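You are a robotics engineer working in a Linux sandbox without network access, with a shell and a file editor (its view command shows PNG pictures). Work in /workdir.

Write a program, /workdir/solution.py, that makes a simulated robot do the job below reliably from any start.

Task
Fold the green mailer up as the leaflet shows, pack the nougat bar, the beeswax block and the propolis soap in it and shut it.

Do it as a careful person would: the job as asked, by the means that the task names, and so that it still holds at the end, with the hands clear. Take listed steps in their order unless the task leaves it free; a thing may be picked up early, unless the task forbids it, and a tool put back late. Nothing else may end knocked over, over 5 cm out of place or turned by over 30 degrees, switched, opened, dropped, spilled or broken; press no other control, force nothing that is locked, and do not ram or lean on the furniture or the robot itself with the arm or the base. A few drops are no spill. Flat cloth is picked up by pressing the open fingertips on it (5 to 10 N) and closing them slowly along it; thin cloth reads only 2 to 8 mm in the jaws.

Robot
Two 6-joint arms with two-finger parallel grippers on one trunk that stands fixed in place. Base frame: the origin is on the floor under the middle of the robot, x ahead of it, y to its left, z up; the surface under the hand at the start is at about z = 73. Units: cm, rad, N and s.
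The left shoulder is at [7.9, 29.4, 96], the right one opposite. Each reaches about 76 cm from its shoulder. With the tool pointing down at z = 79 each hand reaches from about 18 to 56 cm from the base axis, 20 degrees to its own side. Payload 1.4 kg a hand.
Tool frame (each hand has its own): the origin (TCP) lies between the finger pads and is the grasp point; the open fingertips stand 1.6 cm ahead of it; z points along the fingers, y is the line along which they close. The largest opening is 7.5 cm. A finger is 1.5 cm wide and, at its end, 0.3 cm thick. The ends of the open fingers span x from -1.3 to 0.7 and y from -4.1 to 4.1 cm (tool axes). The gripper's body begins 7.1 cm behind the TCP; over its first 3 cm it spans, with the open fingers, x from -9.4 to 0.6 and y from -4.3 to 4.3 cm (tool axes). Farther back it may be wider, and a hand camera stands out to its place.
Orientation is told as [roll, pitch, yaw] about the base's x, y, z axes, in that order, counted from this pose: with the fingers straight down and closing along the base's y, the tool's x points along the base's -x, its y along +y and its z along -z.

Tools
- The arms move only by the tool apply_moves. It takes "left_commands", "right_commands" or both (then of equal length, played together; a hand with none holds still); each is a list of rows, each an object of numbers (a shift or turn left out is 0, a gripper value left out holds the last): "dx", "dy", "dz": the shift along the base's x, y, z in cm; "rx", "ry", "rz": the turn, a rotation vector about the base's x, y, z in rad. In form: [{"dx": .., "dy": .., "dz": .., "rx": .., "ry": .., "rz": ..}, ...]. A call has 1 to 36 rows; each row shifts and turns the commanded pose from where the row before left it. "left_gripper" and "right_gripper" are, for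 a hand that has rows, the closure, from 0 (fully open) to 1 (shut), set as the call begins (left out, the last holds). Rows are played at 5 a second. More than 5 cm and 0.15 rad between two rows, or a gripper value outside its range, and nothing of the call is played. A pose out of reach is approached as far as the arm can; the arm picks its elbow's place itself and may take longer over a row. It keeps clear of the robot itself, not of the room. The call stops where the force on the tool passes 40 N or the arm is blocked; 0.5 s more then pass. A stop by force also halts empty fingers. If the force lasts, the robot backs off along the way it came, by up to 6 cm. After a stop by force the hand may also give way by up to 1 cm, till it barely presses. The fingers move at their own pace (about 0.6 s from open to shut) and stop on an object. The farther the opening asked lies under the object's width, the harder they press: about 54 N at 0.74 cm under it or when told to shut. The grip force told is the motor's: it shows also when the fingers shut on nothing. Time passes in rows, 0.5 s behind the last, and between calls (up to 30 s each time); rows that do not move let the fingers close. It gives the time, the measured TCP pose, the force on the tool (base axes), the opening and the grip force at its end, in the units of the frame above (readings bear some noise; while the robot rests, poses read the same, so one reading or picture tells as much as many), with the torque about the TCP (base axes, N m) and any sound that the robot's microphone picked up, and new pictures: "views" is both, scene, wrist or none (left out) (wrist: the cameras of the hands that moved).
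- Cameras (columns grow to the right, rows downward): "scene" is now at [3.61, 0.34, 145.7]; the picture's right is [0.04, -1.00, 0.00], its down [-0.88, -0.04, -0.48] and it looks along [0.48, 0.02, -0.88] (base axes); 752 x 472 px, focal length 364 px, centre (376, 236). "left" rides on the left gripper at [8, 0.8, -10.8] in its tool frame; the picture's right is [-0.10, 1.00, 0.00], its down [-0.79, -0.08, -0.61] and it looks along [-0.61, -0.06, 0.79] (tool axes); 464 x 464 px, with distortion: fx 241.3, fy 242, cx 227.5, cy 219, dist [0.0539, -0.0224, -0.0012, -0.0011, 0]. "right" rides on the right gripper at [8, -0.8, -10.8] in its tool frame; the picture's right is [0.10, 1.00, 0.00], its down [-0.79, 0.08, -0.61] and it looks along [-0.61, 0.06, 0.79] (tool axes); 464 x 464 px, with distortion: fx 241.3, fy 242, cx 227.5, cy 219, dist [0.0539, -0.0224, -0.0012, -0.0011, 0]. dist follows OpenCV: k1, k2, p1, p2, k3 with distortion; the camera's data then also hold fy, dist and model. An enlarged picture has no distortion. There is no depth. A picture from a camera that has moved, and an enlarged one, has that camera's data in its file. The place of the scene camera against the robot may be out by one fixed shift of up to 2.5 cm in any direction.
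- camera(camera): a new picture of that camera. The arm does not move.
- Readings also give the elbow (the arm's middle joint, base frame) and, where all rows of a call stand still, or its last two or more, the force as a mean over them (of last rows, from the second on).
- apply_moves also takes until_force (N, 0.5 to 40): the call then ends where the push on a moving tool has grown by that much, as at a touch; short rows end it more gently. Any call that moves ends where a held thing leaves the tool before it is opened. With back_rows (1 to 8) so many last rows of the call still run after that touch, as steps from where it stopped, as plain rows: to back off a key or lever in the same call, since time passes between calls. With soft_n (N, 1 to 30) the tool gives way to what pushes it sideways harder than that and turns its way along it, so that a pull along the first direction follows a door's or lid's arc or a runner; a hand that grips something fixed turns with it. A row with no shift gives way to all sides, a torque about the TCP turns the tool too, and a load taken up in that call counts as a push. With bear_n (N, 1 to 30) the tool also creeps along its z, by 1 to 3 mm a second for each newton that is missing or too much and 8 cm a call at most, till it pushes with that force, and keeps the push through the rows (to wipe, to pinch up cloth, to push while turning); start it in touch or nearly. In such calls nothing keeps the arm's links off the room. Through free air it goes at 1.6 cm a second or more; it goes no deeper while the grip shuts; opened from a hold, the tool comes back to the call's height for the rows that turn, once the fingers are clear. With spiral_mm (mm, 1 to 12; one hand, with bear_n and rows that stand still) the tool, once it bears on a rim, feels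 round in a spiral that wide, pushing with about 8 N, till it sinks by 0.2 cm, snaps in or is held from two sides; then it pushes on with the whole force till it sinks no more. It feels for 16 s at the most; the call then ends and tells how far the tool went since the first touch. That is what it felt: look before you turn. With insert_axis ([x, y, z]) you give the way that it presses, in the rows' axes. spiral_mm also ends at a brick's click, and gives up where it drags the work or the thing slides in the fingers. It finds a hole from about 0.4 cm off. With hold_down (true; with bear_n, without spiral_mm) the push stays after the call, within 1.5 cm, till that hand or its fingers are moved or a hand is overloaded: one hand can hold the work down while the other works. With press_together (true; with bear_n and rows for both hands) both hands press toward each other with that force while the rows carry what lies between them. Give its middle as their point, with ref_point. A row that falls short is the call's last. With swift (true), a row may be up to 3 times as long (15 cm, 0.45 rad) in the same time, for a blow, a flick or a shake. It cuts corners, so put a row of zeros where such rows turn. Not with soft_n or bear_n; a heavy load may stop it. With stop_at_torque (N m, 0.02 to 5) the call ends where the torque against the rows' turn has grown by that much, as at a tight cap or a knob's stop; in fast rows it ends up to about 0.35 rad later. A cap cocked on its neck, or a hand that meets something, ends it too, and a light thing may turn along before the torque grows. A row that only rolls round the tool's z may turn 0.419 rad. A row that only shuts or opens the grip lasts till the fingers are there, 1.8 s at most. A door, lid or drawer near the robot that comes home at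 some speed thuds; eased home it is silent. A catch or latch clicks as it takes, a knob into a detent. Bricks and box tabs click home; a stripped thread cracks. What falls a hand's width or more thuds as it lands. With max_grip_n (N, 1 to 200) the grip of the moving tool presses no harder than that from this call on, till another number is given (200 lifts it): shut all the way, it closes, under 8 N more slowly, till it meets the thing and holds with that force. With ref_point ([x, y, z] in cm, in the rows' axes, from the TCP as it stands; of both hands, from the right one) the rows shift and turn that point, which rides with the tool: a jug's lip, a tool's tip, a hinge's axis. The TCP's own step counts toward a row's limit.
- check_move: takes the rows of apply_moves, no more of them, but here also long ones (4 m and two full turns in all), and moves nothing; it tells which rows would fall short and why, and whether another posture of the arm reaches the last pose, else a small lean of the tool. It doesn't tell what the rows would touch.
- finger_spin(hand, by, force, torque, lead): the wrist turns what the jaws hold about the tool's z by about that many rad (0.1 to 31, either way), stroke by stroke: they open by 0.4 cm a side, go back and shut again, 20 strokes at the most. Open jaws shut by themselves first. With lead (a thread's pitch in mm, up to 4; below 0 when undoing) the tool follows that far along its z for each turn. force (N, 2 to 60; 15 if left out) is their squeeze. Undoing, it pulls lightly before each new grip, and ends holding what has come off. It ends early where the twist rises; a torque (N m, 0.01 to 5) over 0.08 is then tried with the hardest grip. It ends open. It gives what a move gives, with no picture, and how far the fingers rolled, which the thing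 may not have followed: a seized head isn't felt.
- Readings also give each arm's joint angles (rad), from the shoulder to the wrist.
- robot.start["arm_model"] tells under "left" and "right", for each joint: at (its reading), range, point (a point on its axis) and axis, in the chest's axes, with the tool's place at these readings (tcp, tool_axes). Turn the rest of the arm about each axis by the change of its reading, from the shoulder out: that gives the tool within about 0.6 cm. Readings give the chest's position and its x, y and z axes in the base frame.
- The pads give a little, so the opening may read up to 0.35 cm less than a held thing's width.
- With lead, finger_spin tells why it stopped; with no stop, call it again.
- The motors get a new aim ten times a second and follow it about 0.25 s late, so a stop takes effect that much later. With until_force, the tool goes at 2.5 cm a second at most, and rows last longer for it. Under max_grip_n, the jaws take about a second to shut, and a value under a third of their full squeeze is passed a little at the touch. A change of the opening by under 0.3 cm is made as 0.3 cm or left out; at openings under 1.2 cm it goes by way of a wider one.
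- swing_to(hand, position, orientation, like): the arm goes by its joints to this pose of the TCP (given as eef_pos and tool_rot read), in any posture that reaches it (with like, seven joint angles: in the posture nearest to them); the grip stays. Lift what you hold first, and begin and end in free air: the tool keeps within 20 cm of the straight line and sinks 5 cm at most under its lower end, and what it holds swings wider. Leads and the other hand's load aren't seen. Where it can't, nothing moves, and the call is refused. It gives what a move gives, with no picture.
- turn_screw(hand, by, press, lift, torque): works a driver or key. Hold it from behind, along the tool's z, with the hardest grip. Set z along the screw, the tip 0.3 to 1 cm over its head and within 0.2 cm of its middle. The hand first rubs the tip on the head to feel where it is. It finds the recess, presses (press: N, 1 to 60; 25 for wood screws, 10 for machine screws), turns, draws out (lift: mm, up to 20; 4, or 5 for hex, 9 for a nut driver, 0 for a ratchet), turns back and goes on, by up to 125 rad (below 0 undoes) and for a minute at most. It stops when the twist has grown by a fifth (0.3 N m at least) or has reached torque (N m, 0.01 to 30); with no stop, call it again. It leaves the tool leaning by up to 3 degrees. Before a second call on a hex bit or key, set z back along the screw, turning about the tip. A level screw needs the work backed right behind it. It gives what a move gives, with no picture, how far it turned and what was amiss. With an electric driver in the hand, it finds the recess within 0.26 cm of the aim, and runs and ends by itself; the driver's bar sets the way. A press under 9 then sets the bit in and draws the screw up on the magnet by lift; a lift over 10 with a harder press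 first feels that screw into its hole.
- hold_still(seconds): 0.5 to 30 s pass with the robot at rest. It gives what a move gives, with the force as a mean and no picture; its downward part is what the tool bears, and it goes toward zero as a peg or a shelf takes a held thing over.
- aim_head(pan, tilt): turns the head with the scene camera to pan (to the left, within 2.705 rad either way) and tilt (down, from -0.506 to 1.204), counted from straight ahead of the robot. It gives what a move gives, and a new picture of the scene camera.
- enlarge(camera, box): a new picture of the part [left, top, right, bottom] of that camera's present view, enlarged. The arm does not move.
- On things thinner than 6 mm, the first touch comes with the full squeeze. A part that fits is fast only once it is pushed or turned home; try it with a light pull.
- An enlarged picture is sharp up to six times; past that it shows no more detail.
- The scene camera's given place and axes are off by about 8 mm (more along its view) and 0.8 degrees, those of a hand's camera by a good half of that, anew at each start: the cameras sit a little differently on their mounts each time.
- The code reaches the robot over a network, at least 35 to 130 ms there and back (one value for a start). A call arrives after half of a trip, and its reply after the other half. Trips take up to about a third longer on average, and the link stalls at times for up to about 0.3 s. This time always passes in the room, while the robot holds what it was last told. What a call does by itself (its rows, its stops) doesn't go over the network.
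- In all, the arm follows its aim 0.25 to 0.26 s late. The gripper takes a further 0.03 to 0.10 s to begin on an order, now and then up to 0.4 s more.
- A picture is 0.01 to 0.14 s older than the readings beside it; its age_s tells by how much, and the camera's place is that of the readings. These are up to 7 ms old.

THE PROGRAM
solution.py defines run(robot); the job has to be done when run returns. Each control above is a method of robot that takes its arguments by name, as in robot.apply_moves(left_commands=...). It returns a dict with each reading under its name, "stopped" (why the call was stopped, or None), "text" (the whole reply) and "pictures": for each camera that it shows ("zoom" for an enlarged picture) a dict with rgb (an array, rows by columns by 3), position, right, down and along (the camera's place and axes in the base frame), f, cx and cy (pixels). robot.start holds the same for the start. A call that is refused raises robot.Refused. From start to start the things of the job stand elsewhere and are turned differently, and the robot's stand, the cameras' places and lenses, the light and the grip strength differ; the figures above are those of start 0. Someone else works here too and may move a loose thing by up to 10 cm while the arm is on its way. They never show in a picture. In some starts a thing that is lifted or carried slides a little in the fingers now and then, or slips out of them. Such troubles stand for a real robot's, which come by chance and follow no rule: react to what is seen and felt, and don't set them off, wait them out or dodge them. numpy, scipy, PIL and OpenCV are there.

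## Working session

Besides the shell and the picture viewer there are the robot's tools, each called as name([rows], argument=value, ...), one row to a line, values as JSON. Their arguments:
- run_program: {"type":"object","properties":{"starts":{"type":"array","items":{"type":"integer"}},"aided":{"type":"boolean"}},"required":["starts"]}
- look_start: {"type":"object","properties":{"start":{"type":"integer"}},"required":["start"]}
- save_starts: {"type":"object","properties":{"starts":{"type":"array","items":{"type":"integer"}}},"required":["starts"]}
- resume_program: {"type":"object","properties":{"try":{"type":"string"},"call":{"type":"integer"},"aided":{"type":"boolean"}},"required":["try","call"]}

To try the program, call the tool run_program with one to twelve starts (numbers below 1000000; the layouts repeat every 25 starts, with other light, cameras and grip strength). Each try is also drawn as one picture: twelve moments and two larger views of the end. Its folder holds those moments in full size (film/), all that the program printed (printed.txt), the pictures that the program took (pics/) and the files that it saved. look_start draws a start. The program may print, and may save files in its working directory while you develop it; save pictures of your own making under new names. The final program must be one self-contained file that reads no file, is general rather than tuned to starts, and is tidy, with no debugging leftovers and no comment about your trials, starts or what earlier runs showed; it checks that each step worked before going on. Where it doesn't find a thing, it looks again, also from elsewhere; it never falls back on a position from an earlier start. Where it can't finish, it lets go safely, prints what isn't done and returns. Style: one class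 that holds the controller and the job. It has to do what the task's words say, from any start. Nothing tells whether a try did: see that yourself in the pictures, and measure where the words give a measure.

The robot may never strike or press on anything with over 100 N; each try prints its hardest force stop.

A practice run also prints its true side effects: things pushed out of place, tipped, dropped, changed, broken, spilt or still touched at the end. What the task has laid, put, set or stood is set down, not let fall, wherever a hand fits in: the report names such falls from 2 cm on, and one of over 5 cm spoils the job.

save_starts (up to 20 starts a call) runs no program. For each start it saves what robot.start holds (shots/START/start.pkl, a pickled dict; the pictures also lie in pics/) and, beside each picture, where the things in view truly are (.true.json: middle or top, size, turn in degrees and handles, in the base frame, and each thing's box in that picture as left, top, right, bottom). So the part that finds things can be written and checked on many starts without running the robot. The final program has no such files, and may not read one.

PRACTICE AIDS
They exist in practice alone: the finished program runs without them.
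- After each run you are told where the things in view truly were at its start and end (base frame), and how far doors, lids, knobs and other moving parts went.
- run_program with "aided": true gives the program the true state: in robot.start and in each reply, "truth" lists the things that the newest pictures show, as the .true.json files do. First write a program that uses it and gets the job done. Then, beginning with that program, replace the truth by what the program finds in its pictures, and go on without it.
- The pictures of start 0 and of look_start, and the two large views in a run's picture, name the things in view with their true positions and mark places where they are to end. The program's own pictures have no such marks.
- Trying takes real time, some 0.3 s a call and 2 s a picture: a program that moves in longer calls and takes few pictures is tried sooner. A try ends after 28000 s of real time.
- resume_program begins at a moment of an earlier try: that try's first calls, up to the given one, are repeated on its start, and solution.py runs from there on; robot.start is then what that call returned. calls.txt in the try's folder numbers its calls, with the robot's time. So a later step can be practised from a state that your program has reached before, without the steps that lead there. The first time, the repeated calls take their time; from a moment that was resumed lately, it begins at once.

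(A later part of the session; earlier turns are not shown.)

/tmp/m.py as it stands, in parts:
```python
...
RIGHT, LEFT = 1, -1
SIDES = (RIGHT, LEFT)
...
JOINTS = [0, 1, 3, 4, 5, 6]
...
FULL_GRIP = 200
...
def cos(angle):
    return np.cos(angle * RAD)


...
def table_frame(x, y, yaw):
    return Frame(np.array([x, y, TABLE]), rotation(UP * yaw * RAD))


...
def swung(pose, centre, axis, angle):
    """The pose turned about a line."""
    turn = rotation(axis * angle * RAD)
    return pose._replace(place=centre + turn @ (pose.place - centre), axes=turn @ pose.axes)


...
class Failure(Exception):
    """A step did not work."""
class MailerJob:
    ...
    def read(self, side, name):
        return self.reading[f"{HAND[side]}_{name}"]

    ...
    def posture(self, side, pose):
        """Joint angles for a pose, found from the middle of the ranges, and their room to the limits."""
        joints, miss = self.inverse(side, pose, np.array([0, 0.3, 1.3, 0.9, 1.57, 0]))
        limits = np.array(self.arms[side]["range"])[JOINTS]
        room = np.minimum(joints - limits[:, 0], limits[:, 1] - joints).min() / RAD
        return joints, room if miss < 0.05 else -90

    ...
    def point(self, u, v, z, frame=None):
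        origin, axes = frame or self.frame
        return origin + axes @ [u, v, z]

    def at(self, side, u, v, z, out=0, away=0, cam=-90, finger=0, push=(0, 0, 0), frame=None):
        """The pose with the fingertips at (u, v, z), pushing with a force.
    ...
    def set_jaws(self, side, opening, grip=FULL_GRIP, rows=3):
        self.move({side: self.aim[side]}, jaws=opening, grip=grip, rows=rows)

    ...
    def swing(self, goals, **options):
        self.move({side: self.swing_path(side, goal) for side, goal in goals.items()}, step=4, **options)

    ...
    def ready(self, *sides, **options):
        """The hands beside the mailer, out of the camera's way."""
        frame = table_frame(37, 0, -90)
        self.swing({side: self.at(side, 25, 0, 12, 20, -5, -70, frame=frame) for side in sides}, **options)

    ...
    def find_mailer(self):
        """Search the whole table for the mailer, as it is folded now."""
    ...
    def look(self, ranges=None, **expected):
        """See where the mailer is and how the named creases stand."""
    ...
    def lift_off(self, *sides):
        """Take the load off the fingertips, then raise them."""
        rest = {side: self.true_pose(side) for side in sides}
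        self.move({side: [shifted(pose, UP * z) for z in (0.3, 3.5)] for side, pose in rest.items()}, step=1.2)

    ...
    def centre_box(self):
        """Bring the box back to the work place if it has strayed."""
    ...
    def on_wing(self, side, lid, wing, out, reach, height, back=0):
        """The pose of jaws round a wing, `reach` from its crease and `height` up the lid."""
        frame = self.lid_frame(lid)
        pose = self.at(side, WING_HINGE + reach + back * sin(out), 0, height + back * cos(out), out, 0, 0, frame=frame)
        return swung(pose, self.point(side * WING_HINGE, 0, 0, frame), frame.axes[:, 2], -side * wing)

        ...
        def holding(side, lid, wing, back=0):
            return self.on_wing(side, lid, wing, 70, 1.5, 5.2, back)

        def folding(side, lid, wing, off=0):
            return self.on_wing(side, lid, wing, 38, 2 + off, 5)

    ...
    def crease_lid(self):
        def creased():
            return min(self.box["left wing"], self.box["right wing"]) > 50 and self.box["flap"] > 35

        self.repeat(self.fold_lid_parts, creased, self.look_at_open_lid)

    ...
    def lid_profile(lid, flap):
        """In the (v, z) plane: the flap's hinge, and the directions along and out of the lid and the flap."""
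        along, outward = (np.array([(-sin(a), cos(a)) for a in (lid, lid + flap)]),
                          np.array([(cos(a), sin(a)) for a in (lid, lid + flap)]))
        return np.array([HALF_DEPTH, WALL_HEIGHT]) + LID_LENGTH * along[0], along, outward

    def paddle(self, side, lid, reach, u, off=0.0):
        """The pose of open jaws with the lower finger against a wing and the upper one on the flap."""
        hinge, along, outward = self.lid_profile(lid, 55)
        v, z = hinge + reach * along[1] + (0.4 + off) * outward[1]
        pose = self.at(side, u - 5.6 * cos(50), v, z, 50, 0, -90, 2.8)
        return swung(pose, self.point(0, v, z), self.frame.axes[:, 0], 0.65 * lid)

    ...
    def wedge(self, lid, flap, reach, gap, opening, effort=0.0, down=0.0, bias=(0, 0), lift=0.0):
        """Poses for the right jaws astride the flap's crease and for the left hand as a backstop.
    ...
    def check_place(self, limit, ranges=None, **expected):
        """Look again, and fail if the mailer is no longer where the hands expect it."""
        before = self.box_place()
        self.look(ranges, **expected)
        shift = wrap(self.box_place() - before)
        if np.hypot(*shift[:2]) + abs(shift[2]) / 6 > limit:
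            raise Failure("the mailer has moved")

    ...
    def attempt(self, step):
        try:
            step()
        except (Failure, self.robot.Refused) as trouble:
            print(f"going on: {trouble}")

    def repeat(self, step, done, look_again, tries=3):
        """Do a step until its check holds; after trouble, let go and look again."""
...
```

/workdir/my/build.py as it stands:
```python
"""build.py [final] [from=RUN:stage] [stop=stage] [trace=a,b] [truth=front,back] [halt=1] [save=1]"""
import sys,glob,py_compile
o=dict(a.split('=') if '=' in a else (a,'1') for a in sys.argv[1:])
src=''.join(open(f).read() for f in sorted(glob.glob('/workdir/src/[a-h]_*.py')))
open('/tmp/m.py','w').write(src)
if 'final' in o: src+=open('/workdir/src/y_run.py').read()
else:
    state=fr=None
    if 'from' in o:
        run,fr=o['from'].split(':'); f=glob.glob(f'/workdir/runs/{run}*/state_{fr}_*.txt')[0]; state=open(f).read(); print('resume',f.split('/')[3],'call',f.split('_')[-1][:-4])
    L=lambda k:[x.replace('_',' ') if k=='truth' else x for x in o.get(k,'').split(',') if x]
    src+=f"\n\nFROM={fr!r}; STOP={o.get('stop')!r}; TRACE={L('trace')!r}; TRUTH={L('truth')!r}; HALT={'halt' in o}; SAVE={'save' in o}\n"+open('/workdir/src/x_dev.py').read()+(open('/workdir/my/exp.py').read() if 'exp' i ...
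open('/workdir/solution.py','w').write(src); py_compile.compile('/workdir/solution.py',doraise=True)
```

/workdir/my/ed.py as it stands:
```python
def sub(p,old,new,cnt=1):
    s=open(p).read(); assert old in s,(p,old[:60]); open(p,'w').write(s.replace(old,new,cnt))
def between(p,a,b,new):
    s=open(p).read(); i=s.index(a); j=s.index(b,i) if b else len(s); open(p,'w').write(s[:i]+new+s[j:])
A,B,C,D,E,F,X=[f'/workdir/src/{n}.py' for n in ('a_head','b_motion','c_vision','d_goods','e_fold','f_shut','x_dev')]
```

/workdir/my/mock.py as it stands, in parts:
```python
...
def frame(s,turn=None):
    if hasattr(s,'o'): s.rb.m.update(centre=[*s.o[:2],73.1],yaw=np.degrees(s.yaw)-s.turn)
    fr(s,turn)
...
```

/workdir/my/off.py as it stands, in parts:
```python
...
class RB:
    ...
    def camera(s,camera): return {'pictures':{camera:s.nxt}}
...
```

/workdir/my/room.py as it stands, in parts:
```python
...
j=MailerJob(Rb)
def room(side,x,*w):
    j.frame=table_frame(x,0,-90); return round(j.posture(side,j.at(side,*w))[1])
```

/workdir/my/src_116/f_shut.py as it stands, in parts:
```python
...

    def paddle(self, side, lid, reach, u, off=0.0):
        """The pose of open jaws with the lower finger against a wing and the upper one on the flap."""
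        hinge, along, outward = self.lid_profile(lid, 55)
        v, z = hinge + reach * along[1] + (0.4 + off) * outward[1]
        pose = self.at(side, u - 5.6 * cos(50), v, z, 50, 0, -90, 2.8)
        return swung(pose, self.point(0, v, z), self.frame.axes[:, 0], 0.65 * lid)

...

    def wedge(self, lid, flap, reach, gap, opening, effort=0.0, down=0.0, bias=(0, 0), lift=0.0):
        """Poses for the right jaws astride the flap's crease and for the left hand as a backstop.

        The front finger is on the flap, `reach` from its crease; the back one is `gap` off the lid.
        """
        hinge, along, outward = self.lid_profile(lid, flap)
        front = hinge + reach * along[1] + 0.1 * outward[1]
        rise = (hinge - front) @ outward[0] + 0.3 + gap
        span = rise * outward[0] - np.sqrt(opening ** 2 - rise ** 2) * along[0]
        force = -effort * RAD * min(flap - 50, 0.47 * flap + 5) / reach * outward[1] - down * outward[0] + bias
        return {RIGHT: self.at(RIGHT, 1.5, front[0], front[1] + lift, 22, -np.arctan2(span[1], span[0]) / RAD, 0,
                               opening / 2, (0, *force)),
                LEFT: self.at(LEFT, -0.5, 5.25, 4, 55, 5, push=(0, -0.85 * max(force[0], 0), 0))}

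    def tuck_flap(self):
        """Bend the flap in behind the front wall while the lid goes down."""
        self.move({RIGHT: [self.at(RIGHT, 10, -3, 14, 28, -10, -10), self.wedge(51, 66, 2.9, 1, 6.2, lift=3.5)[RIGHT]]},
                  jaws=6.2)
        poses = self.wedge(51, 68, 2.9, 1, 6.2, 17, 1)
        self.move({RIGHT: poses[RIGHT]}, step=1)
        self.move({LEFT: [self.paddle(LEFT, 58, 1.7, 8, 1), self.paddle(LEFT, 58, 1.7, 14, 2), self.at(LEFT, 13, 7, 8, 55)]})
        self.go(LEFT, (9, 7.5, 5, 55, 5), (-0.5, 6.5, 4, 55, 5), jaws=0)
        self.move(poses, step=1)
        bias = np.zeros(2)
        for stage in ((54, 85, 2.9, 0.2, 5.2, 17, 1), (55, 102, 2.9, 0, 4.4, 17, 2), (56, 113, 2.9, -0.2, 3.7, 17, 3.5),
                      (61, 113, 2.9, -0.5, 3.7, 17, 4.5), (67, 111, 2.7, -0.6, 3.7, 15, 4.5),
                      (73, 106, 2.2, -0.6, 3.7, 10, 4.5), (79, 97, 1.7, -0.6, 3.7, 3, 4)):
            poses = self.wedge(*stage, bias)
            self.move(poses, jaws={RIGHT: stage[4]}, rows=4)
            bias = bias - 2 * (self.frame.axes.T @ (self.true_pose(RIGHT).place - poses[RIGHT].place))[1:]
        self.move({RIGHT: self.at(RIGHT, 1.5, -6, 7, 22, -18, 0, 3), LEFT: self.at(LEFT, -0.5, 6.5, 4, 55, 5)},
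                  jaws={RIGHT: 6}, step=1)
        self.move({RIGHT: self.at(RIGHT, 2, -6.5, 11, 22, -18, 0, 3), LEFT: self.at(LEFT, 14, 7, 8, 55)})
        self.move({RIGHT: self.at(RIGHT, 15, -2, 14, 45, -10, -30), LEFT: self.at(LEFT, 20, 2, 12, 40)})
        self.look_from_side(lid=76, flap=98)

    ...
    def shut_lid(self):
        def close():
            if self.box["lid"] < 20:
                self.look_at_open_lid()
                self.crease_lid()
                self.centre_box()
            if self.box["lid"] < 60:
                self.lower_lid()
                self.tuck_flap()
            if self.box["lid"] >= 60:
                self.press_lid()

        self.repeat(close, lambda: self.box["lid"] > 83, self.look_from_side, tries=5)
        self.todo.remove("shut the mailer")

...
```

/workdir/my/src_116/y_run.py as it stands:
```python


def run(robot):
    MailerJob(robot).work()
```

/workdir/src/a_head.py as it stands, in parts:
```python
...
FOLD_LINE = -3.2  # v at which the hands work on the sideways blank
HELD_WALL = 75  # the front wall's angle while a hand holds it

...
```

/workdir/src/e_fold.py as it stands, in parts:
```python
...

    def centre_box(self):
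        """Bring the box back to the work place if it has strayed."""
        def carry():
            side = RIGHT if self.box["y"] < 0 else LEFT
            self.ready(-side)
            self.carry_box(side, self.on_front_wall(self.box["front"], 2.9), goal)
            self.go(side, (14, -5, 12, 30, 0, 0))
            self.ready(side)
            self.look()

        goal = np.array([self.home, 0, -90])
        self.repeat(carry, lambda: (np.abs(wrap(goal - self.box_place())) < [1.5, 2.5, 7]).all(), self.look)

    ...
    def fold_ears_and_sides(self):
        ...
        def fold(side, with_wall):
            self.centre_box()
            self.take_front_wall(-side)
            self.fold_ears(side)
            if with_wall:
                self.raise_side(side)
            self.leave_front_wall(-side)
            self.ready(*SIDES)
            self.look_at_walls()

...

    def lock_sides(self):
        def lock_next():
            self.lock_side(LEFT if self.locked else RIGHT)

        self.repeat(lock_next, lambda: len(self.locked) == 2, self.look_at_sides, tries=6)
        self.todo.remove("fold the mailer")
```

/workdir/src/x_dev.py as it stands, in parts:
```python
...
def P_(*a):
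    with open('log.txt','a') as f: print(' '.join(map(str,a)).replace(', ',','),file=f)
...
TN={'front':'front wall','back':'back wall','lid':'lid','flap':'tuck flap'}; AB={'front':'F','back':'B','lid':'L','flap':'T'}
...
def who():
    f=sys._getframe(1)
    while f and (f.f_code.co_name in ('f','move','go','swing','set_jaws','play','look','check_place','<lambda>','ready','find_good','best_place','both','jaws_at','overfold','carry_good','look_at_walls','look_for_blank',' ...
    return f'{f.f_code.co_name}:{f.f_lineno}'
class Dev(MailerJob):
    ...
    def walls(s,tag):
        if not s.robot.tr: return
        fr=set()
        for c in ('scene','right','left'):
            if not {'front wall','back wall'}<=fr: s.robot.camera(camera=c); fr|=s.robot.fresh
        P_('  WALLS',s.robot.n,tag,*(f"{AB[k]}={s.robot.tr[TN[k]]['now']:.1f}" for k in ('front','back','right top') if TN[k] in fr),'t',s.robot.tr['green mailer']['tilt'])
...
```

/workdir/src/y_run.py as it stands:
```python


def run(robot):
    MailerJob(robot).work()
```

```bash
cd /workdir && cat > /tmp/e.py <<'E'
exec(open('my/ed.py').read())
s=open(F).read()
i=s.index("    def paddle(self"); j=s.index("    def wedge(self")
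s=s[:i]+'''    def paddle(self, side, lid, u, off=0.0):
        """The pose of open jaws with the lower finger against a wing and the upper one on the flap.

        The harder the lid resists, the nearer to its crease the flap is pushed, so that it does not fold away.
        """
        hinge, along, outward = self.lid_profile(lid, np.interp(lid, (-5, 35), (55, 66)))
        v, z = hinge + np.interp(lid, (-3, 18, 35), (3, 1.9, 1.5)) * along[1] + (0.4 + off) * outward[1]
        pose = self.at(side, u - 5.6 * cos(50), v, z, 50, 0, -90, 2.8)
        return swung(pose, self.point(0, v, z), self.frame.axes[:, 0], np.interp(lid, (-20, 0, 18, 58), (-13, 0, 0, 40)))

    def lower_lid(self, squeeze):
        """Both hands squeeze the wings in and bring the lid down till the wings are inside the walls."""
        def both(*stages, **options):
            self.move({side: [self.paddle(side, *stage) for stage in stages] for side in SIDES}, **options)

        start = self.box["lid"]
        self.swing({side: self.paddle(side, start, 16, 1.2) for side in SIDES}, jaws=5.6, grip=FULL_GRIP)
        both((start, 10.5, 1.2))
        self.check_place(1.5)
        both((start, 8, 1), (start, squeeze, 0.5), step=0.7)
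        both(*((lid, squeeze) for lid in (-3, 6, 18, 30, 43) if lid > start), (52, 7.2), step=0.7)
        self.move({RIGHT: [self.paddle(RIGHT, 52, 8, 1), self.paddle(RIGHT, 52, 14, 2),
                           self.at(RIGHT, 12, -2, 14, 35, -5, -50)]}, step=1.5)
        self.box.update({"flap": 66, "left wing": 90, "right wing": 90})
        self.check_place(2, {"lid": (-20, 58)}, lid=49)
        if self.box["lid"] < 30:
            raise Failure("the lid did not come down")

'''+s[j:]
s=s.replace("[self.paddle(LEFT, 58, 1.7, 8, 1), self.paddle(LEFT, 58, 1.7, 14, 2),","[self.paddle(LEFT, 52, 8, 1), self.paddle(LEFT, 52, 14, 2),")
s=s.replace("self.lower_lid()","self.lower_lid(next(squeezes))")
s=s.replace('''        self.repeat(close, lambda''','''        squeezes = iter((6.75, 6.4, 7, 6.6, 6.75))
        self.repeat(close, lambda''')
open(F,'w').write(s)
E
python /tmp/e.py; cat > my/exp.py <<'E'
_m=Dev.move
def move(self,paths,*a,**k):
    if who().startswith('lower_lid') and k.get('step')==.7:
        n=len(paths[RIGHT])
        for i in range(n):
            _m(self,{d:p[i] for d,p in paths.items()},*a,**k)
            fr=set()
            for c in ('scene','right','left'): self.robot.camera(camera=c); fr|=self.robot.fresh
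            P_(self.robot.n,*(f"{AB[k]}={self.robot.tr[TN[k]]['now']:.0f}" for k in ('lid','flap','left wing','right wing') if TN[k] in fr),self.robot.tr['green mailer']['centre'],self.robot.tr['green mailer']['tilt'])
    else: _m(self,paths,*a,**k)
Dev.move=move
E
python my/build.py from=115_start103:shut_lid halt exp
```

```text
resume 115_start103 call 427
```

resume_program(try="115_start103", call=427, aided=true)

```text
start 103: the program ran to its end; ended at 653 s after 41 calls; force stops 0; side effects: parcel flap is still touched; parcel left dust is still touched; picture: runs/133_start103/film.png
truly, at the start (base frame, cm): green mailer middle [38.0, -0.6, 73.1], turned -79.0 degrees; nougat bar middle [59.1, 16.4, 73.8], turned 119.0 degrees; green mailer inside top [38.3, -0.6, 73.3], turned -79.0 degrees; beeswax block middle [46.9, 19.9, 73.8], turned -128.0 degrees; propolis soap middle [57.5, -19.3, 73.9], turned 123.0 degrees; green mailer left inner wall middle [34.8, 15.2, 73.1], turned to 0.0 degrees (shut 90.0, open 0.0); green mailer left wall top middle [35.3, 12.6, 73.1], turned to -0.0 degrees (shut 90.0, open 0.0); green mailer left outer wall middle [35.8, 9.9, 73.1], turned to -0.0 degrees (shut 90.0, open 0.0); green mailer left back ear middle [42.8, 10.5, 73.1], turned to 0.0 degrees (shut 90.0, open 0.0); green mailer left front ear middle [29.2, 7.8, 73.1], turned to -0.0 degrees (shut 90.0, open 0.0); green mailer left lid wing middle [49.9, 10.8, 73.1], turned to 0.0 degrees (shut 90.0, open 0.0); green mailer front wall middle [31.1, -2.0, 73.1], turned to 0.0 degrees (shut 90.0, open 0.0); green mailer right front ear middle [33.1, -11.8, 73.1], turned to -0.0 degrees (shut 90.0, open 0.0); green mailer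 back wall middle [44.9, 0.8, 73.1], turned to -0.0 degrees (shut 90.0, open 0.0); green mailer right outer wall middle [40.1, -11.2, 73.1], turned to -0.0 degrees (shut 90.0, open 0.0); green mailer lid middle [51.6, 2.1, 73.1], turned to -0.0 degrees (shut 90.0, open 0.0)
truly, at the end (base frame, cm): green mailer middle [41.7, -0.2, 73.1], turned -88.0 degrees; nougat bar middle [44.8, -0.3, 74.1], turned 92.0 degrees; green mailer inside top [42.1, -0.2, 73.3], turned -88.0 degrees; beeswax block middle [40.2, 2.9, 74.1], turned 94.0 degrees; propolis soap middle [40.5, -3.6, 74.2], turned -87.0 degrees; green mailer left lid wing middle [42.2, 7.0, 81.1], turned to 92.3 degrees (shut 90.0, open 0.0); green mailer left wall top middle [41.4, 7.8, 78.0], turned to 82.1 degrees (shut 90.0, open 0.0); green mailer tuck flap middle [40.0, -0.3, 84.8], turned to 88.0 degrees (shut 90.0, open 0.0); green mailer left front ear middle [38.7, 7.7, 75.4], turned to 89.4 degrees (shut 90.0, open 0.0); green mailer left inner wall middle [41.4, 7.5, 75.7], turned to 96.9 degrees (shut 90.0, open 0.0); green mailer left outer wall middle [41.4, 8.2, 75.6], turned to 89.5 degrees (shut 90.0, open 0.0); green mailer lid middle [44.0, -0.1, 81.9], turned to 27.9 degrees (shut 90.0, open 0.0); green mailer right lid wing middle [42.8, -7.6, 81.1], turned to 81.5 degrees (shut 90.0, open 0.0); green mailer front wall middle [37.0, -0.4, 75.5], turned to 89.6 degrees (shut 90.0, open 0.0); green mailer right wall top middle [42.0, -8.2, 78.0], turned to 78.3 degrees (shut 90.0, open 0.0); green mailer back wall middle [46.3, 0.0, 75.6], turned to 91.6 degrees (shut 90.0, open 0.0)
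truly, parts that move: green mailer left inner wall turns from 90 (shut) to 0 (open) degrees: 0 at the start, 0 to 96.9 on the way, 96.9 at the end; green mailer left wall top turns from 90 (shut) to 0 (open) degrees: -0 at the start, -0 to 82.1 on the way, 82.1 at the end; green mailer left outer wall turns from 90 (shut) to 0 (open) degrees: -0 at the start, -0 to 89.5 on the way, 89.5 at the end; green mailer left back ear turns from 90 (shut) to 0 (open) degrees: 0 at the start, 0 to 89.4 on the way, 89.4 at the end; green mailer left front ear turns from 90 (shut) to 0 (open) degrees: -0 at the start, -0 to 89.4 on the way, 89.4 at the end; green mailer left lid wing turns from 90 (shut) to 0 (open) degrees: 0 at the start, 0 to 98.7 on the way, 92.3 at the end; green mailer front wall turns from 90 (shut) to 0 (open) degrees: 0 at the start, 0 to 89.6 on the way, 89.6 at the end; green mailer right front ear turns from 90 (shut) to 0 (open) degrees: -0 at the start, -0 to 89.4 on the way, 89.4 at the end
trying again: the mailer is not to be seen
```

```bash
cd /workdir && cut -c1-170 runs/133*/log.txt | head -24
```

```text
== shut_lid call 427 t 0
 L428 close:1699 [41.0,0.1,-87.4] 0.85 d[-0.7,0.3,0.6] L=-10 T=53/50 Lt(90/82) Lw=68/67 Rt(90/78) Ri(90/101) Rw=70/69
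 L431 lower_lid:1641 [41.0,0.1,-87.4] 0.85 d[-0.7,0.3,0.6] Lt(90/82) Rt(90/78) Ri(90/101)
435 L=-12 T=50 Lw=67 Rw=70 [41.7,-0.2,73.1] 0
439 L=-10 T=51 Lw=92 Rw=92 [41.7,-0.2,73.1] 0
443 L=-2 T=58 Lw=92 Rw=96 [41.7,-0.2,73.1] 0
447 L=5 T=61 Lw=91 Rw=99 [41.7,-0.2,73.1] 0
451 L=14 T=66 Lw=96 Rw=98 [41.7,-0.2,73.1] 0
455 L=23 T=70 Lw=97 Rw=101 [41.7,-0.2,73.1] 0
459 L=30 T=79 Lw=99 Rw=101 [41.7,-0.2,73.1] 0
463 T=87 Lw=91 Rw=93 [41.7,-0.2,73.1] 0
 LET GO 466 Failure('the mailer is not to be seen')
d[-0.7,0.3,0.6] L(49/28) T(66/88) Lt(90/82) Rt(90/78) Rw(90/82)
END 467 651.9 1
F=90 B=92 L=28 T=88 Lfe=89 Lo=90 Lt=82 Li=97 Lw=92 Rt=78 Rw=82
```

```bash
cd /workdir && head -20 my/room.py | cut -c1-220; grep -n "    def look(" -A22 src/c_vision.py
```

```text
import sys,pickle,glob; sys.path.insert(0,'/tmp'); from m import *
class Rb: start=pickle.load(open(sorted(glob.glob('/workdir/shots/*/start.pkl'))[0],'rb'))
j=MailerJob(Rb)
def room(side,x,*w):
    j.frame=table_frame(x,0,-90); return round(j.posture(side,j.at(side,*w))[1])
291:    def look(self, ranges=None, **expected):
292-        """See where the mailer is and how the named creases stand."""
293-        self.box.update(expected)
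294-        box, fitted = self.track(self.mailer_view(), self.box, ranges or {})
295-        if fitted < 0.78:
296-            self.find_mailer()
297-            elsewhere, fitted_there = self.track(self.mailer_view(), self.box, ranges or {})
298-            box = elsewhere if fitted_there > fitted + 0.1 else box
299-        self.box = box
300-        self.update_frame()
301-
302-    def update_frame(self):
303-        self.frame = table_frame(self.box["x"], self.box["y"], self.box["yaw"] - 90 * self.front_side)
304-
305-    # -------------------------------------------------------------- the goods
306-
307-    @staticmethod
308-    def block_outline(x, y, yaw, size):
309-        """The faces of a block that lies on the table."""
310-        ring = np.array([(1, 1, 0), (-1, 1, 0), (-1, -1, 0), (1, -1, 0)]) * (np.array(size) / 2 - 0.05)
311-        low = ring @ rotation(UP * yaw * RAD).T + [x, y, TABLE]
312-        high = low + UP * size[2]
313-        return [high] + [np.array([low[k], low[k - 1], high[k - 1], high[k]]) for k in range(4)]
```

```bash
cd /workdir && sed -n 205,290p src/c_vision.py; python my/build.py >/dev/null; cat > /tmp/t.py <<'E'
exec(open('my/room.py').read())
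for x in (39,41.5,43):
    j.frame=table_frame(x,0,-90)
    print(x,[(L,[round(j.posture(RIGHT,j.wedge(L,74,2.9,g,o,lift=l)[RIGHT])[1]) for g,o,l in ((1.2,6.2,3.5),(1.2,5.5,3.5),(1.2,5.5,0),(0,5,0))]) for L in (26,33,40,51)])
E
python /tmp/t.py
```

```text
        score, x, y, yaw, full = best
        return {**box, "x": x, "y": y, "yaw": wrap(yaw)}, score / full

    def refine(self, view, box, keys, reaches):
        """Fit the named values of the box to the edges in the picture."""
        scale = np.linalg.norm(view.place - [box["x"], box["y"], TABLE]) / view.lens["f"]
        spread = np.array([2.0 if key in ("x", "y") else 8.0 for key in keys])
        for reach in reaches:
            chosen, spots, across = self.match_edges(view, box, max(2, round(reach / scale)), 0.5)

            def misses(change):
                changed = {**box, **{key: box[key] + by for key, by in zip(keys, change)}}
                pixels = self.project(view, self.edges(changed, view.place, chosen)[0])[0]
                return ((pixels - spots) * across).sum(1) * scale

            start = misses(np.zeros(len(keys)))
            slopes = np.array([(misses(step) - start) / step.sum() for step in np.diag(spread / 100)]).T
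            change = np.zeros(len(keys))
            for _ in range(5):
                weight = 1 / (1 + ((start + slopes @ change) / (reach / 3)) ** 2) / 0.15 ** 2
                change = -np.linalg.solve(slopes.T * weight @ slopes + np.diag(spread ** -2.0), slopes.T * weight @ start)
            box = {**box, **{key: box[key] + by for key, by in zip(keys, change)}}
        return box

    def find_mailer(self):
        """Search the whole table for the mailer, as it is folded now."""
        view = self.scene_view()
        start = {**self.box, "x": 40.0, "y": 0.0}
        box, share = self.search_mailer(view, start, range(-180, 180, 5), (15, -35), (110, 140), 0.5)
        if share < 0.4:
            raise Failure("the mailer is not to be seen")
        self.box = self.refine(view, box, ["x", "y", "yaw"], (1.5, 1.0, 0.6))

    def note_backdrop(self):
        """Remember where the head camera sees green that is not the mailer, such as the leaflet's drawings."""
        own = np.zeros(self.overview.green.shape, np.uint8)
        for outline in self.outlines(self.box):
            cv2.fillPoly(own, [np.int32(self.project(self.overview, outline)[0])], 1)
        foreign = (self.overview.green > 0.62) & (cv2.dilate(own, np.ones((13, 13))) == 0)
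        self.backdrop = cv2.dilate(foreign.astype(np.uint8), np.ones((5, 5)))

    def mailer_view(self):
        corners = np.vstack(self.outlines(self.box))
        pixels = self.project(self.overview, corners)[0]
        return self.scene_view(pixels.min(0) - 16, pixels.max(0) + 16)

    def track(self, view, box, ranges):
        """Fit the mailer's place and the named creases, each within its range. Also gives the share fitted."""
        cell = 0.2
        corner, shape = np.array([box["x"] - 25, box["y"] - 30]), (280, 300)
        width = int(0.6 * view.lens["f"] / np.linalg.norm(view.place - [box["x"], box["y"], TABLE])) | 1
        closed = cv2.morphologyEx(view.green, cv2.MORPH_CLOSE, cv2.getStructuringElement(cv2.MORPH_ELLIPSE, (width,) * 2))
        lines = cv2.GaussianBlur(np.clip((closed - view.green - 0.15) * 2, 0, 1) * (closed > 0.68), (0, 0), width / 8)
        seen = self.from_above(view, self.card_or_wood(view._replace(green=closed)), corner, shape, cell)
        if "dist" not in view.lens:
            foreign = self.from_above(view._replace(lens=self.overview.lens), self.backdrop, corner, shape, cell)
            seen = np.minimum(seen, 1 - foreign)

        def score(box):
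            covered = self.shadow(view, self.outlines(box), corner, shape, cell)
            return ((covered * seen).sum() * cell ** 2 + 0.5 * self.agreement(view, box)
                    + 2 * self.cut_edges_seen(view, lines, box))

        def scanned(box, key, values):
            return max(({**box, key: float(value)} for value in values), key=score)

        def matched(box, reach):
            mask = self.shadow(view, self.outlines(box), corner, shape, cell)
            steps = int(reach / cell)
            column, row = cv2.minMaxLoc(cv2.matchTemplate(np.pad(seen, steps), mask, cv2.TM_CCORR))[3]
            return {**box, "x": box["x"] + (row - steps) * cell, "y": box["y"] + (column - steps) * cell}

        def settled(box):
            for key, (low, high) in ranges.items():
                box = scanned(box, key, [box[key], *np.arange(low, high + 1, 3)])
            return self.refine(view, box, ["x", "y", "yaw", *ranges], (0.6, 0.35))

        moved = max((matched({**box, "yaw": box["yaw"] + by}, 4) for by in range(-12, 13, 3)), key=score)
        moved = self.refine(view, moved, ["x", "y", "yaw"], (0.8, 0.4))
        box = settled(max(settled(box), settled(moved), key=score))
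        covered = self.shadow(view, self.outlines(box), corner, shape, cell) > 0
        card = seen > 0.5
        near = cv2.dilate(covered.astype(np.uint8), np.ones((15, 15))) > 0
        wrong = (covered & (seen < -0.5)).sum() + (card & near & ~covered).sum()
        return box, 1 - wrong / max((covered & card).sum(), 1)

39 [(26, [2, 15, 23, 0]), (33, [18, 29, 36, 17]), (40, [31, 41, 48, 31]), (51, [49, 57, 64, 50])]
41.5 [(26, [-90, 9, 17, -90]), (33, [12, 25, 32, 11]), (40, [27, 37, 44, 27]), (51, [46, 55, 62, 47])]
43 [(26, [-90, 4, 13, -90]), (33, [8, 22, 29, 5]), (40, [24, 35, 42, 23]), (51, [44, 54, 61, 45])]
```

```bash
cd /workdir && cat > /tmp/e.py <<'E'
exec(open('my/ed.py').read())
sub(F,'''        both(*((lid, squeeze) for lid in (-3, 6, 18, 30, 43) if lid > start), (52, 7.2), step=0.7)
        self.move({RIGHT: [self.paddle(RIGHT, 52, 8, 1), self.paddle(RIGHT, 52, 14, 2),
                           self.at(RIGHT, 12, -2, 14, 35, -5, -50)]}, step=1.5)
        self.box.update({"flap": 66, "left wing": 90, "right wing": 90})
        self.check_place(2, {"lid": (-20, 58)}, lid=49)
        if self.box["lid"] < 30:
''','''        both(*((lid, squeeze) for lid in (-3, 6, 18, 30) if lid > start), (42, 7), step=0.7)
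        self.move({RIGHT: [self.paddle(RIGHT, 42, 8, 1), self.paddle(RIGHT, 42, 14, 2),
                           self.at(RIGHT, 12, -2, 15, 35, -5, -50)]}, step=1.5)
        self.box.update({"left wing": 92, "right wing": 85})
        self.check_place(2, {"lid": (-15, 48), "flap": (50, 92)}, lid=33, flap=72)
        if self.box["lid"] < 19:
''')
sub(F,'''        self.move({RIGHT: [self.at(RIGHT, 10, -3, 14, 28, -10, -10), self.wedge(51, 66, 2.9, 1, 6.2, lift=3.5)[RIGHT]]},
                  jaws=6.2)
        poses = self.wedge(51, 68, 2.9, 1, 6.2, 17, 1)
        self.move({RIGHT: poses[RIGHT]}, step=1)
''','''        lid = max(self.box["lid"], 28)
        self.move({RIGHT: [self.at(RIGHT, 10, -3, 15, 28, -5, -10), self.wedge(lid, 72, 2.9, 1.3, 5.4, lift=3.5)[RIGHT]]},
                  jaws=5.4)
        self.move({RIGHT: self.wedge(lid, 76, 2.9, 1.3, 5.4, 17, 1)[RIGHT]}, step=1)
        self.move({RIGHT: [self.wedge(lid, 78, 2.9, 0, 4.4, 17, 2)[RIGHT] for lid in (lid + 3, 46, 52)],
                   LEFT: [self.paddle(LEFT, lid, u) for lid, u in ((42, 7), (46, 7), (52, 7.3))]}, jaws={RIGHT: 4.4}, step=0.5)
        poses = self.wedge(52, 78, 2.9, 0, 4.4, 17, 2)
''')
sub(F,"for stage in ((54, 85, 2.9, 0.2, 5.2, 17, 1), (55, 102,","for stage in ((54, 90, 2.9, 0, 4.4, 17, 2), (55, 102,")
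sub(C,'''        if fitted < 0.78:
            self.find_mailer()
''','''        if fitted < 0.78:
            if fitted < 0.6:
                self.find_mailer()
            else:
                self.attempt(self.find_mailer)
''')
E
python /tmp/e.py; python my/build.py from=115_start103:shut_lid halt trace=tuck_flap truth=lid,flap,right_wing
```

```text
resume 115_start103 call 427
```

resume_program(try="115_start103", call=427, aided=true)

```text
start 103: the program ran to its end; ended at 695 s after 58 calls; force stops 0; side effects: none; picture: runs/134_start103/film.png
truly, at the start (base frame, cm): green mailer middle [38.0, -0.6, 73.1], turned -79.0 degrees; nougat bar middle [59.1, 16.4, 73.8], turned 119.0 degrees; green mailer inside top [38.3, -0.6, 73.3], turned -79.0 degrees; beeswax block middle [46.9, 19.9, 73.8], turned -128.0 degrees; propolis soap middle [57.5, -19.3, 73.9], turned 123.0 degrees; green mailer left inner wall middle [34.8, 15.2, 73.1], turned to 0.0 degrees (shut 90.0, open 0.0); green mailer left wall top middle [35.3, 12.6, 73.1], turned to -0.0 degrees (shut 90.0, open 0.0); green mailer left outer wall middle [35.8, 9.9, 73.1], turned to -0.0 degrees (shut 90.0, open 0.0); green mailer left back ear middle [42.8, 10.5, 73.1], turned to 0.0 degrees (shut 90.0, open 0.0); green mailer left front ear middle [29.2, 7.8, 73.1], turned to -0.0 degrees (shut 90.0, open 0.0); green mailer left lid wing middle [49.9, 10.8, 73.1], turned to 0.0 degrees (shut 90.0, open 0.0); green mailer front wall middle [31.1, -2.0, 73.1], turned to 0.0 degrees (shut 90.0, open 0.0); green mailer right front ear middle [33.1, -11.8, 73.1], turned to -0.0 degrees (shut 90.0, open 0.0); green mailer back wall middle [44.9, 0.8, 73.1],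 turned to -0.0 degrees (shut 90.0, open 0.0); green mailer right outer wall middle [40.1, -11.2, 73.1], turned to -0.0 degrees (shut 90.0, open 0.0); green mailer lid middle [51.6, 2.1, 73.1], turned to -0.0 degrees (shut 90.0, open 0.0)
truly, at the end (base frame, cm): green mailer middle [41.7, -0.2, 73.1], turned -87.0 degrees; green mailer left wall top middle [41.3, 7.8, 78.0], turned to 82.1 degrees (shut 90.0, open 0.0); green mailer right wall top middle [42.1, -8.2, 78.0], turned to 78.3 degrees (shut 90.0, open 0.0); green mailer right front ear middle [39.4, -8.4, 75.4], turned to 89.4 degrees (shut 90.0, open 0.0); green mailer left outer wall middle [41.3, 8.1, 75.6], turned to 89.4 degrees (shut 90.0, open 0.0); green mailer right outer wall middle [42.1, -8.6, 75.6], turned to 89.5 degrees (shut 90.0, open 0.0); green mailer left front ear middle [38.6, 7.6, 75.4], turned to 89.3 degrees (shut 90.0, open 0.0); green mailer right inner wall middle [42.0, -7.9, 75.8], turned to 100.6 degrees (shut 90.0, open 0.0); green mailer left inner wall middle [41.3, 7.4, 75.7], turned to 96.9 degrees (shut 90.0, open 0.0); green mailer left lid wing middle [41.4, 7.0, 76.0], turned to 88.6 degrees (shut 90.0, open 0.0); green mailer right lid wing middle [42.1, -7.5, 76.0], turned to 88.7 degrees (shut 90.0, open 0.0); green mailer lid middle [41.7, -0.2, 77.7], turned to 91.5 degrees (shut 90.0, open 0.0); green mailer front wall middle [37.0, -0.5, 75.5], turned to 89.1 degrees (shut 90.0, open 0.0); green mailer tuck flap middle [37.3, -0.5, 75.4], turned to 88.0 degrees (shut 90.0, open 0.0); green mailer back wall middle [46.3, 0.0, 75.6], turned to 91.5 degrees (shut 90.0, open 0.0)
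truly, parts that move: green mailer left inner wall turns from 90 (shut) to 0 (open) degrees: 0 at the start, 0 to 96.9 on the way, 96.9 at the end; green mailer left wall top turns from 90 (shut) to 0 (open) degrees: -0 at the start, -0 to 82.1 on the way, 82.1 at the end; green mailer left outer wall turns from 90 (shut) to 0 (open) degrees: -0 at the start, -0 to 89.5 on the way, 89.4 at the end; green mailer left back ear turns from 90 (shut) to 0 (open) degrees: 0 at the start, 0 to 0 on the way, 0 at the end; green mailer left front ear turns from 90 (shut) to 0 (open) degrees: -0 at the start, -0 to 89.4 on the way, 89.3 at the end; green mailer left lid wing turns from 90 (shut) to 0 (open) degrees: 0 at the start, 0 to 93.7 on the way, 88.6 at the end; green mailer front wall turns from 90 (shut) to 0 (open) degrees: 0 at the start, 0 to 89.6 on the way, 89.1 at the end; green mailer right front ear turns from 90 (shut) to 0 (open) degrees: -0 at the start, -0 to 89.4 on the way, 89.4 at the end
```

```bash
cd /workdir && cut -c1-170 runs/134*/log.txt | head -34
```

```text
== shut_lid call 427 t 0
 L428 close:1705 [41.0,0.1,-87.4] 0.85 d[-0.7,0.3,0.6] L=-10 T=53/50 Lt(90/82) Lw=68/67 Rt(90/78) Ri(90/101) Rw=70/69
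 L431 lower_lid:1644 [41.0,0.1,-87.4] 0.85 d[-0.7,0.3,0.6] Lt(90/82) Rt(90/78) Ri(90/101)
 L437 lower_lid:1650 [41.0,0.1,-87.7] 0.73 d[-0.7,0.3,0.3] L=30/30 T=113/76 Lt(90/82) Rt(90/78)
  439 tuck_flap:1671 r[1.4,-0.3,15.3] e[-0.1,-0.3,-0.1] F[2,-5,-2] w5.6 L=30 T=75 Rw=83
  441 tuck_flap:1673 r[1.5,-0.4,11.5] e[0.0,-0.4,-0.2] F[0,2,3] w5.6 L=31 T=78 Rw=83
  443 tuck_flap:1674 r[1.6,-2.7,8.8] e[0.1,-0.2,-0.2] F[-1,3,1] w4.4 l[5.4,-2.7,8.6] e[-0.1,0.1,0.2] F[0,1,0] w5.6 L=54 T=74 Rw=87
  445 tuck_flap:1677 l[12.9,7.2,8.4] e[-0.1,0.2,0.4] F[-1,-5,2] w5.6 L=54 T=74 Rw=87
  447 tuck_flap:1678 l[-0.8,6.5,4.5] e[-0.3,0.0,0.5] F[0,0,0] w0.0 L=54 T=74 Rw=87
  449 tuck_flap:1679 r[1.7,-2.7,8.7] e[0.2,-0.2,-0.3] F[0,0,0] w4.4 l[-0.9,5.5,4.4] e[-0.4,0.2,0.4] F[-1,5,-1] w0.0 L=54 T=74 Rw=87
  451 tuck_flap:1685 r[1.8,-2.8,8.0] e[0.2,-0.6,-0.3] F[1,-2,2] w4.4 l[-0.7,5.4,4.4] e[-0.2,0.2,0.3] F[-1,6,-1] w0.0 L=59 T=74 Rw=88
  453 tuck_flap:1685 r[1.8,-1.8,7.7] e[0.3,-0.1,-0.1] F[2,-6,3] w4.4 l[-0.8,5.3,4.4] e[-0.3,0.1,0.4] F[1,1,1] w0.0 L=58 T=93 Rw=88
  455 tuck_flap:1685 r[1.7,-1.4,7.6] e[0.2,0.2,-0.0] F[-3,1,1] w3.7 l[-0.8,5.3,4.3] e[-0.3,0.0,0.3] F[0,6,0] w0.0 L=57 T=113 Rw=88
  457 tuck_flap:1685 r[1.7,-1.2,7.1] e[0.2,0.5,0.2] F[1,-3,4] w3.7 l[-0.8,5.3,4.3] e[-0.3,0.0,0.3] F[1,0,0] w0.0 L=59 T=120 Rw=88
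  459 tuck_flap:1685 r[1.7,-1.4,6.5] e[0.2,0.6,0.2] F[-1,-2,6] w3.7 l[-0.7,5.3,4.3] e[-0.2,0.1,0.3] F[0,0,1] w0.0 L=66 T=121 Rw=88
  461 tuck_flap:1685 r[1.7,-1.7,5.9] e[0.1,0.5,0.1] F[2,-3,8] w3.7 l[-0.7,5.4,4.3] e[-0.2,0.1,0.3] F[1,-1,0] w0.0 L=72 T=119 Rw=88
  463 tuck_flap:1685 r[1.5,-2.1,5.6] e[-0.0,0.4,0.3] F[0,0,8] w3.8 l[-0.6,5.4,4.2] e[-0.1,0.2,0.2] F[0,0,-1] w0.0 L=76 T=116 Rw=88
  465 tuck_flap:1687 r[1.5,-3.4,7.7] e[0.1,-0.3,-0.2] F[-1,2,-1] w6.0 l[-0.7,6.5,4.3] e[-0.2,0.0,0.3] F[0,-4,1] w0.0 L=76 T=100 Rw=88
  467 tuck_flap:1689 r[2.0,-3.8,11.5] e[0.0,-0.2,-0.4] F[0,-1,-1] w6.0 l[13.9,7.1,8.0] e[-0.1,0.1,-0.0] F[-1,-4,1] w0.0 L=76 T=100 Rw=88
  471 tuck_flap:1690 r[14.9,-2.2,13.8] e[-0.1,-0.3,-0.2] F[-1,-3,1] w6.0 l[19.7,2.2,12.2] e[-0.3,0.2,0.2] F[0,1,-2] w0.0 L=76 Rw=88
 L475 look_from_side:1617 [41.0,0.0,-87.1] 0.99 d[-0.7,0.2,-0.1] T(87/100) Lt(90/82) Rt(90/78) Ri(90/101)
  side d[-0.7,0.2,-0.1] L=77/76 T=87/100 Lt(90/82) Rt(90/78) Ri(90/101)
 L484 look_from_side:1617 [41.0,0.0,-87.0] 0.98 d[-0.7,0.2,-0.0] Lt(90/82) Rt(90/78) Ri(90/101)
  side d[-0.7,0.2,-0.0] L=88/92 T=84/88 Lt(90/82) Rt(90/78) Ri(90/101)
END 484 694.5 0
F=89 L=92 T=88 Lfe=89 Lo=89 Lt=82 Li=97 Lw=89 Rfe=89 Ro=90 Rt=78 Ri=101 Rw=89
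```

```bash
cd /workdir && cat > /tmp/e.py <<'E'
exec(open('my/ed.py').read())
sub(F,'''        self.box.update({"left wing": 92, "right wing": 85})
        self.check_place(2, {"lid": (-15, 48), "flap": (50, 92)}, lid=33, flap=72)
''','''        self.box.update({"flap": 72, "left wing": 92, "right wing": 85})
        self.check_place(2, {"lid": (-15, 45)}, lid=33)
''')
sub(F,'''        self.move({RIGHT: [self.wedge(lid, 78, 2.9, 0, 4.4, 17, 2)[RIGHT] for lid in (lid + 3, 46, 52)],
                   LEFT: [self.paddle(LEFT, lid, u) for lid, u in ((42, 7), (46, 7), (52, 7.3))]}, jaws={RIGHT: 4.4}, step=0.5)
        poses = self.wedge(52, 78, 2.9, 0, 4.4, 17, 2)
''','''        self.move({RIGHT: [self.wedge(angle, 78, 2.9, 0, 4.4, 17, 2)[RIGHT] for angle in np.linspace(lid + 2, 49, 3)],
                   LEFT: [self.paddle(LEFT, angle, u) for angle, u in ((42, 7), (45, 7), (50, 7.3))]},
                  jaws={RIGHT: 4.4}, step=0.5)
        poses = self.wedge(49, 78, 2.9, 0, 4.4, 17, 2)
''')
sub(F,"((54, 90, 2.9, 0, 4.4, 17, 2),","((52, 88, 2.9, 0.2, 4.4, 17, 2),")
sub(F,"[self.paddle(LEFT, 52, 8, 1), self.paddle(LEFT, 52, 14, 2),","[self.paddle(LEFT, 50, 8, 1), self.paddle(LEFT, 50, 14, 2),")
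sub(F,'lid = max(self.box["lid"], 28)','lid = np.clip(self.box["lid"], 28, 45)')
sub(E,'''    def lock_sides(self):
''','''    def seat_sides(self):
        """Press both rolled walls fully down."""
        def both(z, force=0, u=7.85):
            return {side: self.at(side, u, -1, z, 22, 0, 0, push=(0, 0, -force)) for side in SIDES}

        self.swing(both(10, u=10), jaws=0, grip=FULL_GRIP)
        self.move(both(6.2))
        self.move(both(5.1, 11), rows=4)
        self.lift_off(*SIDES)
        self.ready(*SIDES)
        self.look()

    def lock_sides(self):
''')
sub(E,'''        self.repeat(lock_next, lambda: len(self.locked) == 2, self.look_at_sides, tries=6)
''','''        self.repeat(lock_next, lambda: len(self.locked) == 2, self.look_at_sides, tries=6)
        self.attempt(self.seat_sides)
''')
E
python /tmp/e.py; python my/build.py >/dev/null; cat > /tmp/t.py <<'E'
exec(open('my/room.py').read())
for x,yaw in ((39,-90),(41,-90),(42.5,-90),(42.5,-84),(42.5,-96)):
    j.frame=table_frame(x,0,yaw)
    R=lambda s,*a: round(j.posture(s,j.on_wing(s,*a))[1])
    print(x,yaw,'L',R(LEFT,-20,0,52,1.5,5.2,8),R(LEFT,-20,0,70,1.5,5.2,8),R(LEFT,-20,0,70,1.5,5.2),'R',[(o,R(RIGHT,-20,0,o,10,5),R(RIGHT,-20,0,o,8,5),R(RIGHT,-20,0,o,2,5)) for o in (38,50,60)],'fold',[R(RIGHT,-8,w,38,2,5) for w in (0,60,143)])
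E
python /tmp/t.py; grep -h "STOP\|limit" runs/115_*/log.txt | grep fold_lid | cut -c1-170 | head -5
```

```text
39 -90 L 4 6 17 R [(38, 10, 12, 17), (50, 13, 16, 26), (60, 12, 18, 26)] fold [39, 61, 12]
41 -90 L -3 2 17 R [(38, 5, 7, 11), (50, 8, 11, 21), (60, 8, 13, 26)] fold [35, 66, 10]
42.5 -90 L -12 -3 17 R [(38, -1, 1, 4), (50, 3, 6, 16), (60, 4, 9, 24)] fold [32, 70, 7]
42.5 -84 L 10 17 17 R [(38, -90, -90, -90), (50, -90, -90, -8), (60, -90, -90, 3)] fold [22, 69, 12]
42.5 -96 L -90 -90 9 R [(38, 13, 15, 19), (50, 18, 22, 31), (60, 22, 26, 26)] fold [41, 67, 2]
  STOP 402 fold_lid_parts:1543 None ['row 12 (row 12: joint 4 at its end (1 is at the shoulder); short by 0.3 cm and 0.017 rad)']
  limit fold_lid_parts:1543 right 3 0.3
  STOP 385 fold_lid_parts:1543 None ['row 12 (row 12: joint 4 at its end (1 is at the shoulder); short by 1.5 cm and 0.105 rad)']
  STOP 386 fold_lid_parts:1543 None ['row 1 (row 1: joint 4 at its end (1 is at the shoulder); short by 0.5 cm and 0.035 rad)']
  STOP 387 fold_lid_parts:1543 None ['row 1 (row 1: joint 4 at its end (1 is at the shoulder); short by 0.5 cm and 0.035 rad)']
```

```bash
cd /workdir && cat > /tmp/t.py <<'E'
exec(open('my/room.py').read())
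for x,y,yaw in ((38,0,-90),(39.3,0,-90),(40.6,0,-90),(40.6,0,-86),(40.6,0,-94),(40.6,2.5,-94),(40.6,-2.5,-94),(40.6,2.5,-86),(40.6,-2.5,-86)):
    j.frame=table_frame(x,y,yaw)
    def R(s,*a):
        q,r=j.posture(s,j.on_wing(s,*a)); lim=np.array(j.arms[s]['range'])[JOINTS]
        return f"{r:.0f}j{np.minimum(q-lim[:,0],lim[:,1]-q).argmin()}"
    print(x,y,yaw,'L',R(LEFT,-20,0,52,1.5,5.2,8),R(LEFT,-20,0,62,7.5,5.2),R(LEFT,-20,0,70,7.5,5.2),R(LEFT,-20,0,70,1.5,5.2),'R',R(RIGHT,-20,0,38,10,5),R(RIGHT,-20,0,38,2,5),R(RIGHT,-8,0,38,8,5),R(RIGHT,-8,0,38,2,5),'fold',R(RIGHT,-8,143,38,2,5),R(LEFT,-8,143,38,2,5),R(LEFT,-8,0,70,1.5,5.2),R(RIGHT,-35,55,70,1.5,5.2))
E
python /tmp/t.py
```

```text
38 0 -90 L 6j3 21j3 18j4 17j4 R 13j3 20j3 35j3 41j3 fold 13j3 14j3 18j4 55j2
39.3 0 -90 L 3j3 18j3 17j3 17j4 R 10j3 16j3 33j3 39j3 fold 12j3 12j3 18j4 58j2
40.6 0 -90 L -1j3 15j3 14j3 17j4 R 6j3 12j3 31j3 36j3 fold 10j3 10j3 18j4 62j2
40.6 0 -86 L 10j3 25j4 17j4 17j4 R -4j3 3j3 25j3 30j3 fold 13j3 7j3 19j4 64j4
40.6 0 -94 L -21j3 3j3 0j3 17j4 R 14j3 20j3 37j3 42j3 fold 7j3 14j3 18j4 58j2
40.6 2.5 -94 L -90j3 -4j3 -8j3 14j3 R 17j3 22j3 40j3 44j3 fold -0j3 19j3 18j4 60j2
40.6 -2.5 -94 L -16j3 9j3 9j3 17j4 R 11j3 18j3 34j3 40j3 fold 13j3 6j3 18j4 56j2
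40.6 2.5 -86 L 5j3 19j3 18j3 17j4 R -2j3 3j3 27j3 32j3 fold 6j3 13j3 18j4 66j4
40.6 -2.5 -86 L 15j3 24j4 17j4 18j4 R -6j3 2j3 22j3 28j3 fold 19j3 -0j3 21j4 62j4
```

```bash
cd /workdir && cat > /tmp/e.py <<'E'
exec(open('my/ed.py').read())
sub(E,'''    def centre_box(self):
''','''    def centre_box(self, slack=(1.5, 2.5, 7)):
''')
sub(E,"< [1.5, 2.5, 7]).all(), self.look)","< slack).all(), self.look)")
sub(E,'''        self.attempt(self.seat_sides)
''','''        self.attempt(self.seat_sides)
        self.home = LID_PLACE
''')
sub(A,'''HELD_WALL = 75 ''','''LID_PLACE = 39.3  # x of the box at which the hands reach its open lid best
HELD_WALL = 75 ''')
sub(F,'''        self.centre_box()
        lid, left, right = self.box["lid"], self.box["left wing"], self.box["right wing"]
        self.swing({LEFT: self.on_wing(LEFT, lid, left, 52, 1.5, 5.2, 8), RIGHT: folding(RIGHT, lid, right, 8)},
                   jaws=4, grip=FULL_GRIP)
        self.move({LEFT: holding(LEFT, lid, left), RIGHT: folding(RIGHT, lid, right)})
        self.move({LEFT: holding(LEFT, lid, left), RIGHT: folding(RIGHT, lid, right)}, jaws=0, rows=4)
        self.move({LEFT: holding(LEFT, -8, 0), RIGHT: folding(RIGHT, -8, 0)})
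''','''        self.centre_box((1.4, 1.8, 4))
        lid, left, right = self.box["lid"], self.box["left wing"], self.box["right wing"]
        self.swing({LEFT: self.on_wing(LEFT, lid, left, 62, 7.5, 5.2), RIGHT: folding(RIGHT, -8, right, 7)},
                   jaws=4, grip=FULL_GRIP)
        self.check_place(1.5)
        self.move({LEFT: holding(LEFT, lid, left)})
        self.set_jaws(LEFT, 0, rows=4)
        self.move({LEFT: holding(LEFT, -8, 0)})
        self.move({RIGHT: folding(RIGHT, -8, right)})
        self.set_jaws(RIGHT, 0, rows=4)
''')
sub(F,'''                self.crease_lid()
                self.centre_box()
''','''                self.crease_lid()
                self.centre_box((1.8, 2.5, 6))
''')
E
python /tmp/e.py; cat my/sum.py; python my/build.py
```

```text
import sys,glob,re
for d in sorted(glob.glob(f'/workdir/runs/{sys.argv[1]}_*')):
    L=open(d+'/log.txt').read().split('\n'); st=''; out=[]; w=[]
    for l in L:
        if l.startswith('=='): st=l.split()[1]+'@'+l.split()[3]; continue
        if 'WALLS' in l:
            m=dict(re.findall(r'(F|B)=([\d.]+)',l))
            if 'floor' not in l and not ('eased' in l and float(m.get('F',0))<80): w.append(l.split()[2][0]+m.get('F','-')+'/'+m.get('B','-'))
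            continue
        if 'heard' in l and 'click' in l: w.append('!'); continue
        if re.search('LET GO|STOP|limit|DESYNC|heard|Error|WIDTH',l):
            if 'held thing' in l and 'LET' not in l: continue
            l=re.sub(r"stopped in row \d+ |the force on the tool passed its limit at|\(the readings.*|None \[.row \d+ \(row \d+: |\(1 is at the shoulder\)|Failure|a move was stopped|the arm would | and [\d.]+ rad.*",'',l.strip())
            if out and out[-1][0]==st and re.sub(r'[\d.]+','',out[-1][1])==re.sub(r'[\d.]+','',l[:80]): continue
            out.append((st,l[:80]))
    e=[i for i,l in enumerate(L) if l.startswith('END')]
    print('#',d.split('/')[-1],L[e[0]] if e else 'no end',' '.join(re.findall(r'\b[LT]=\S+',L[e[0]+1])) if e else '',' '.join(w))
    last=None
    for s,l in out[:int(sys.argv[2]) if len(sys.argv)>2 else 8]:
        print('  ',s if s!=last else '',l); last=s
```

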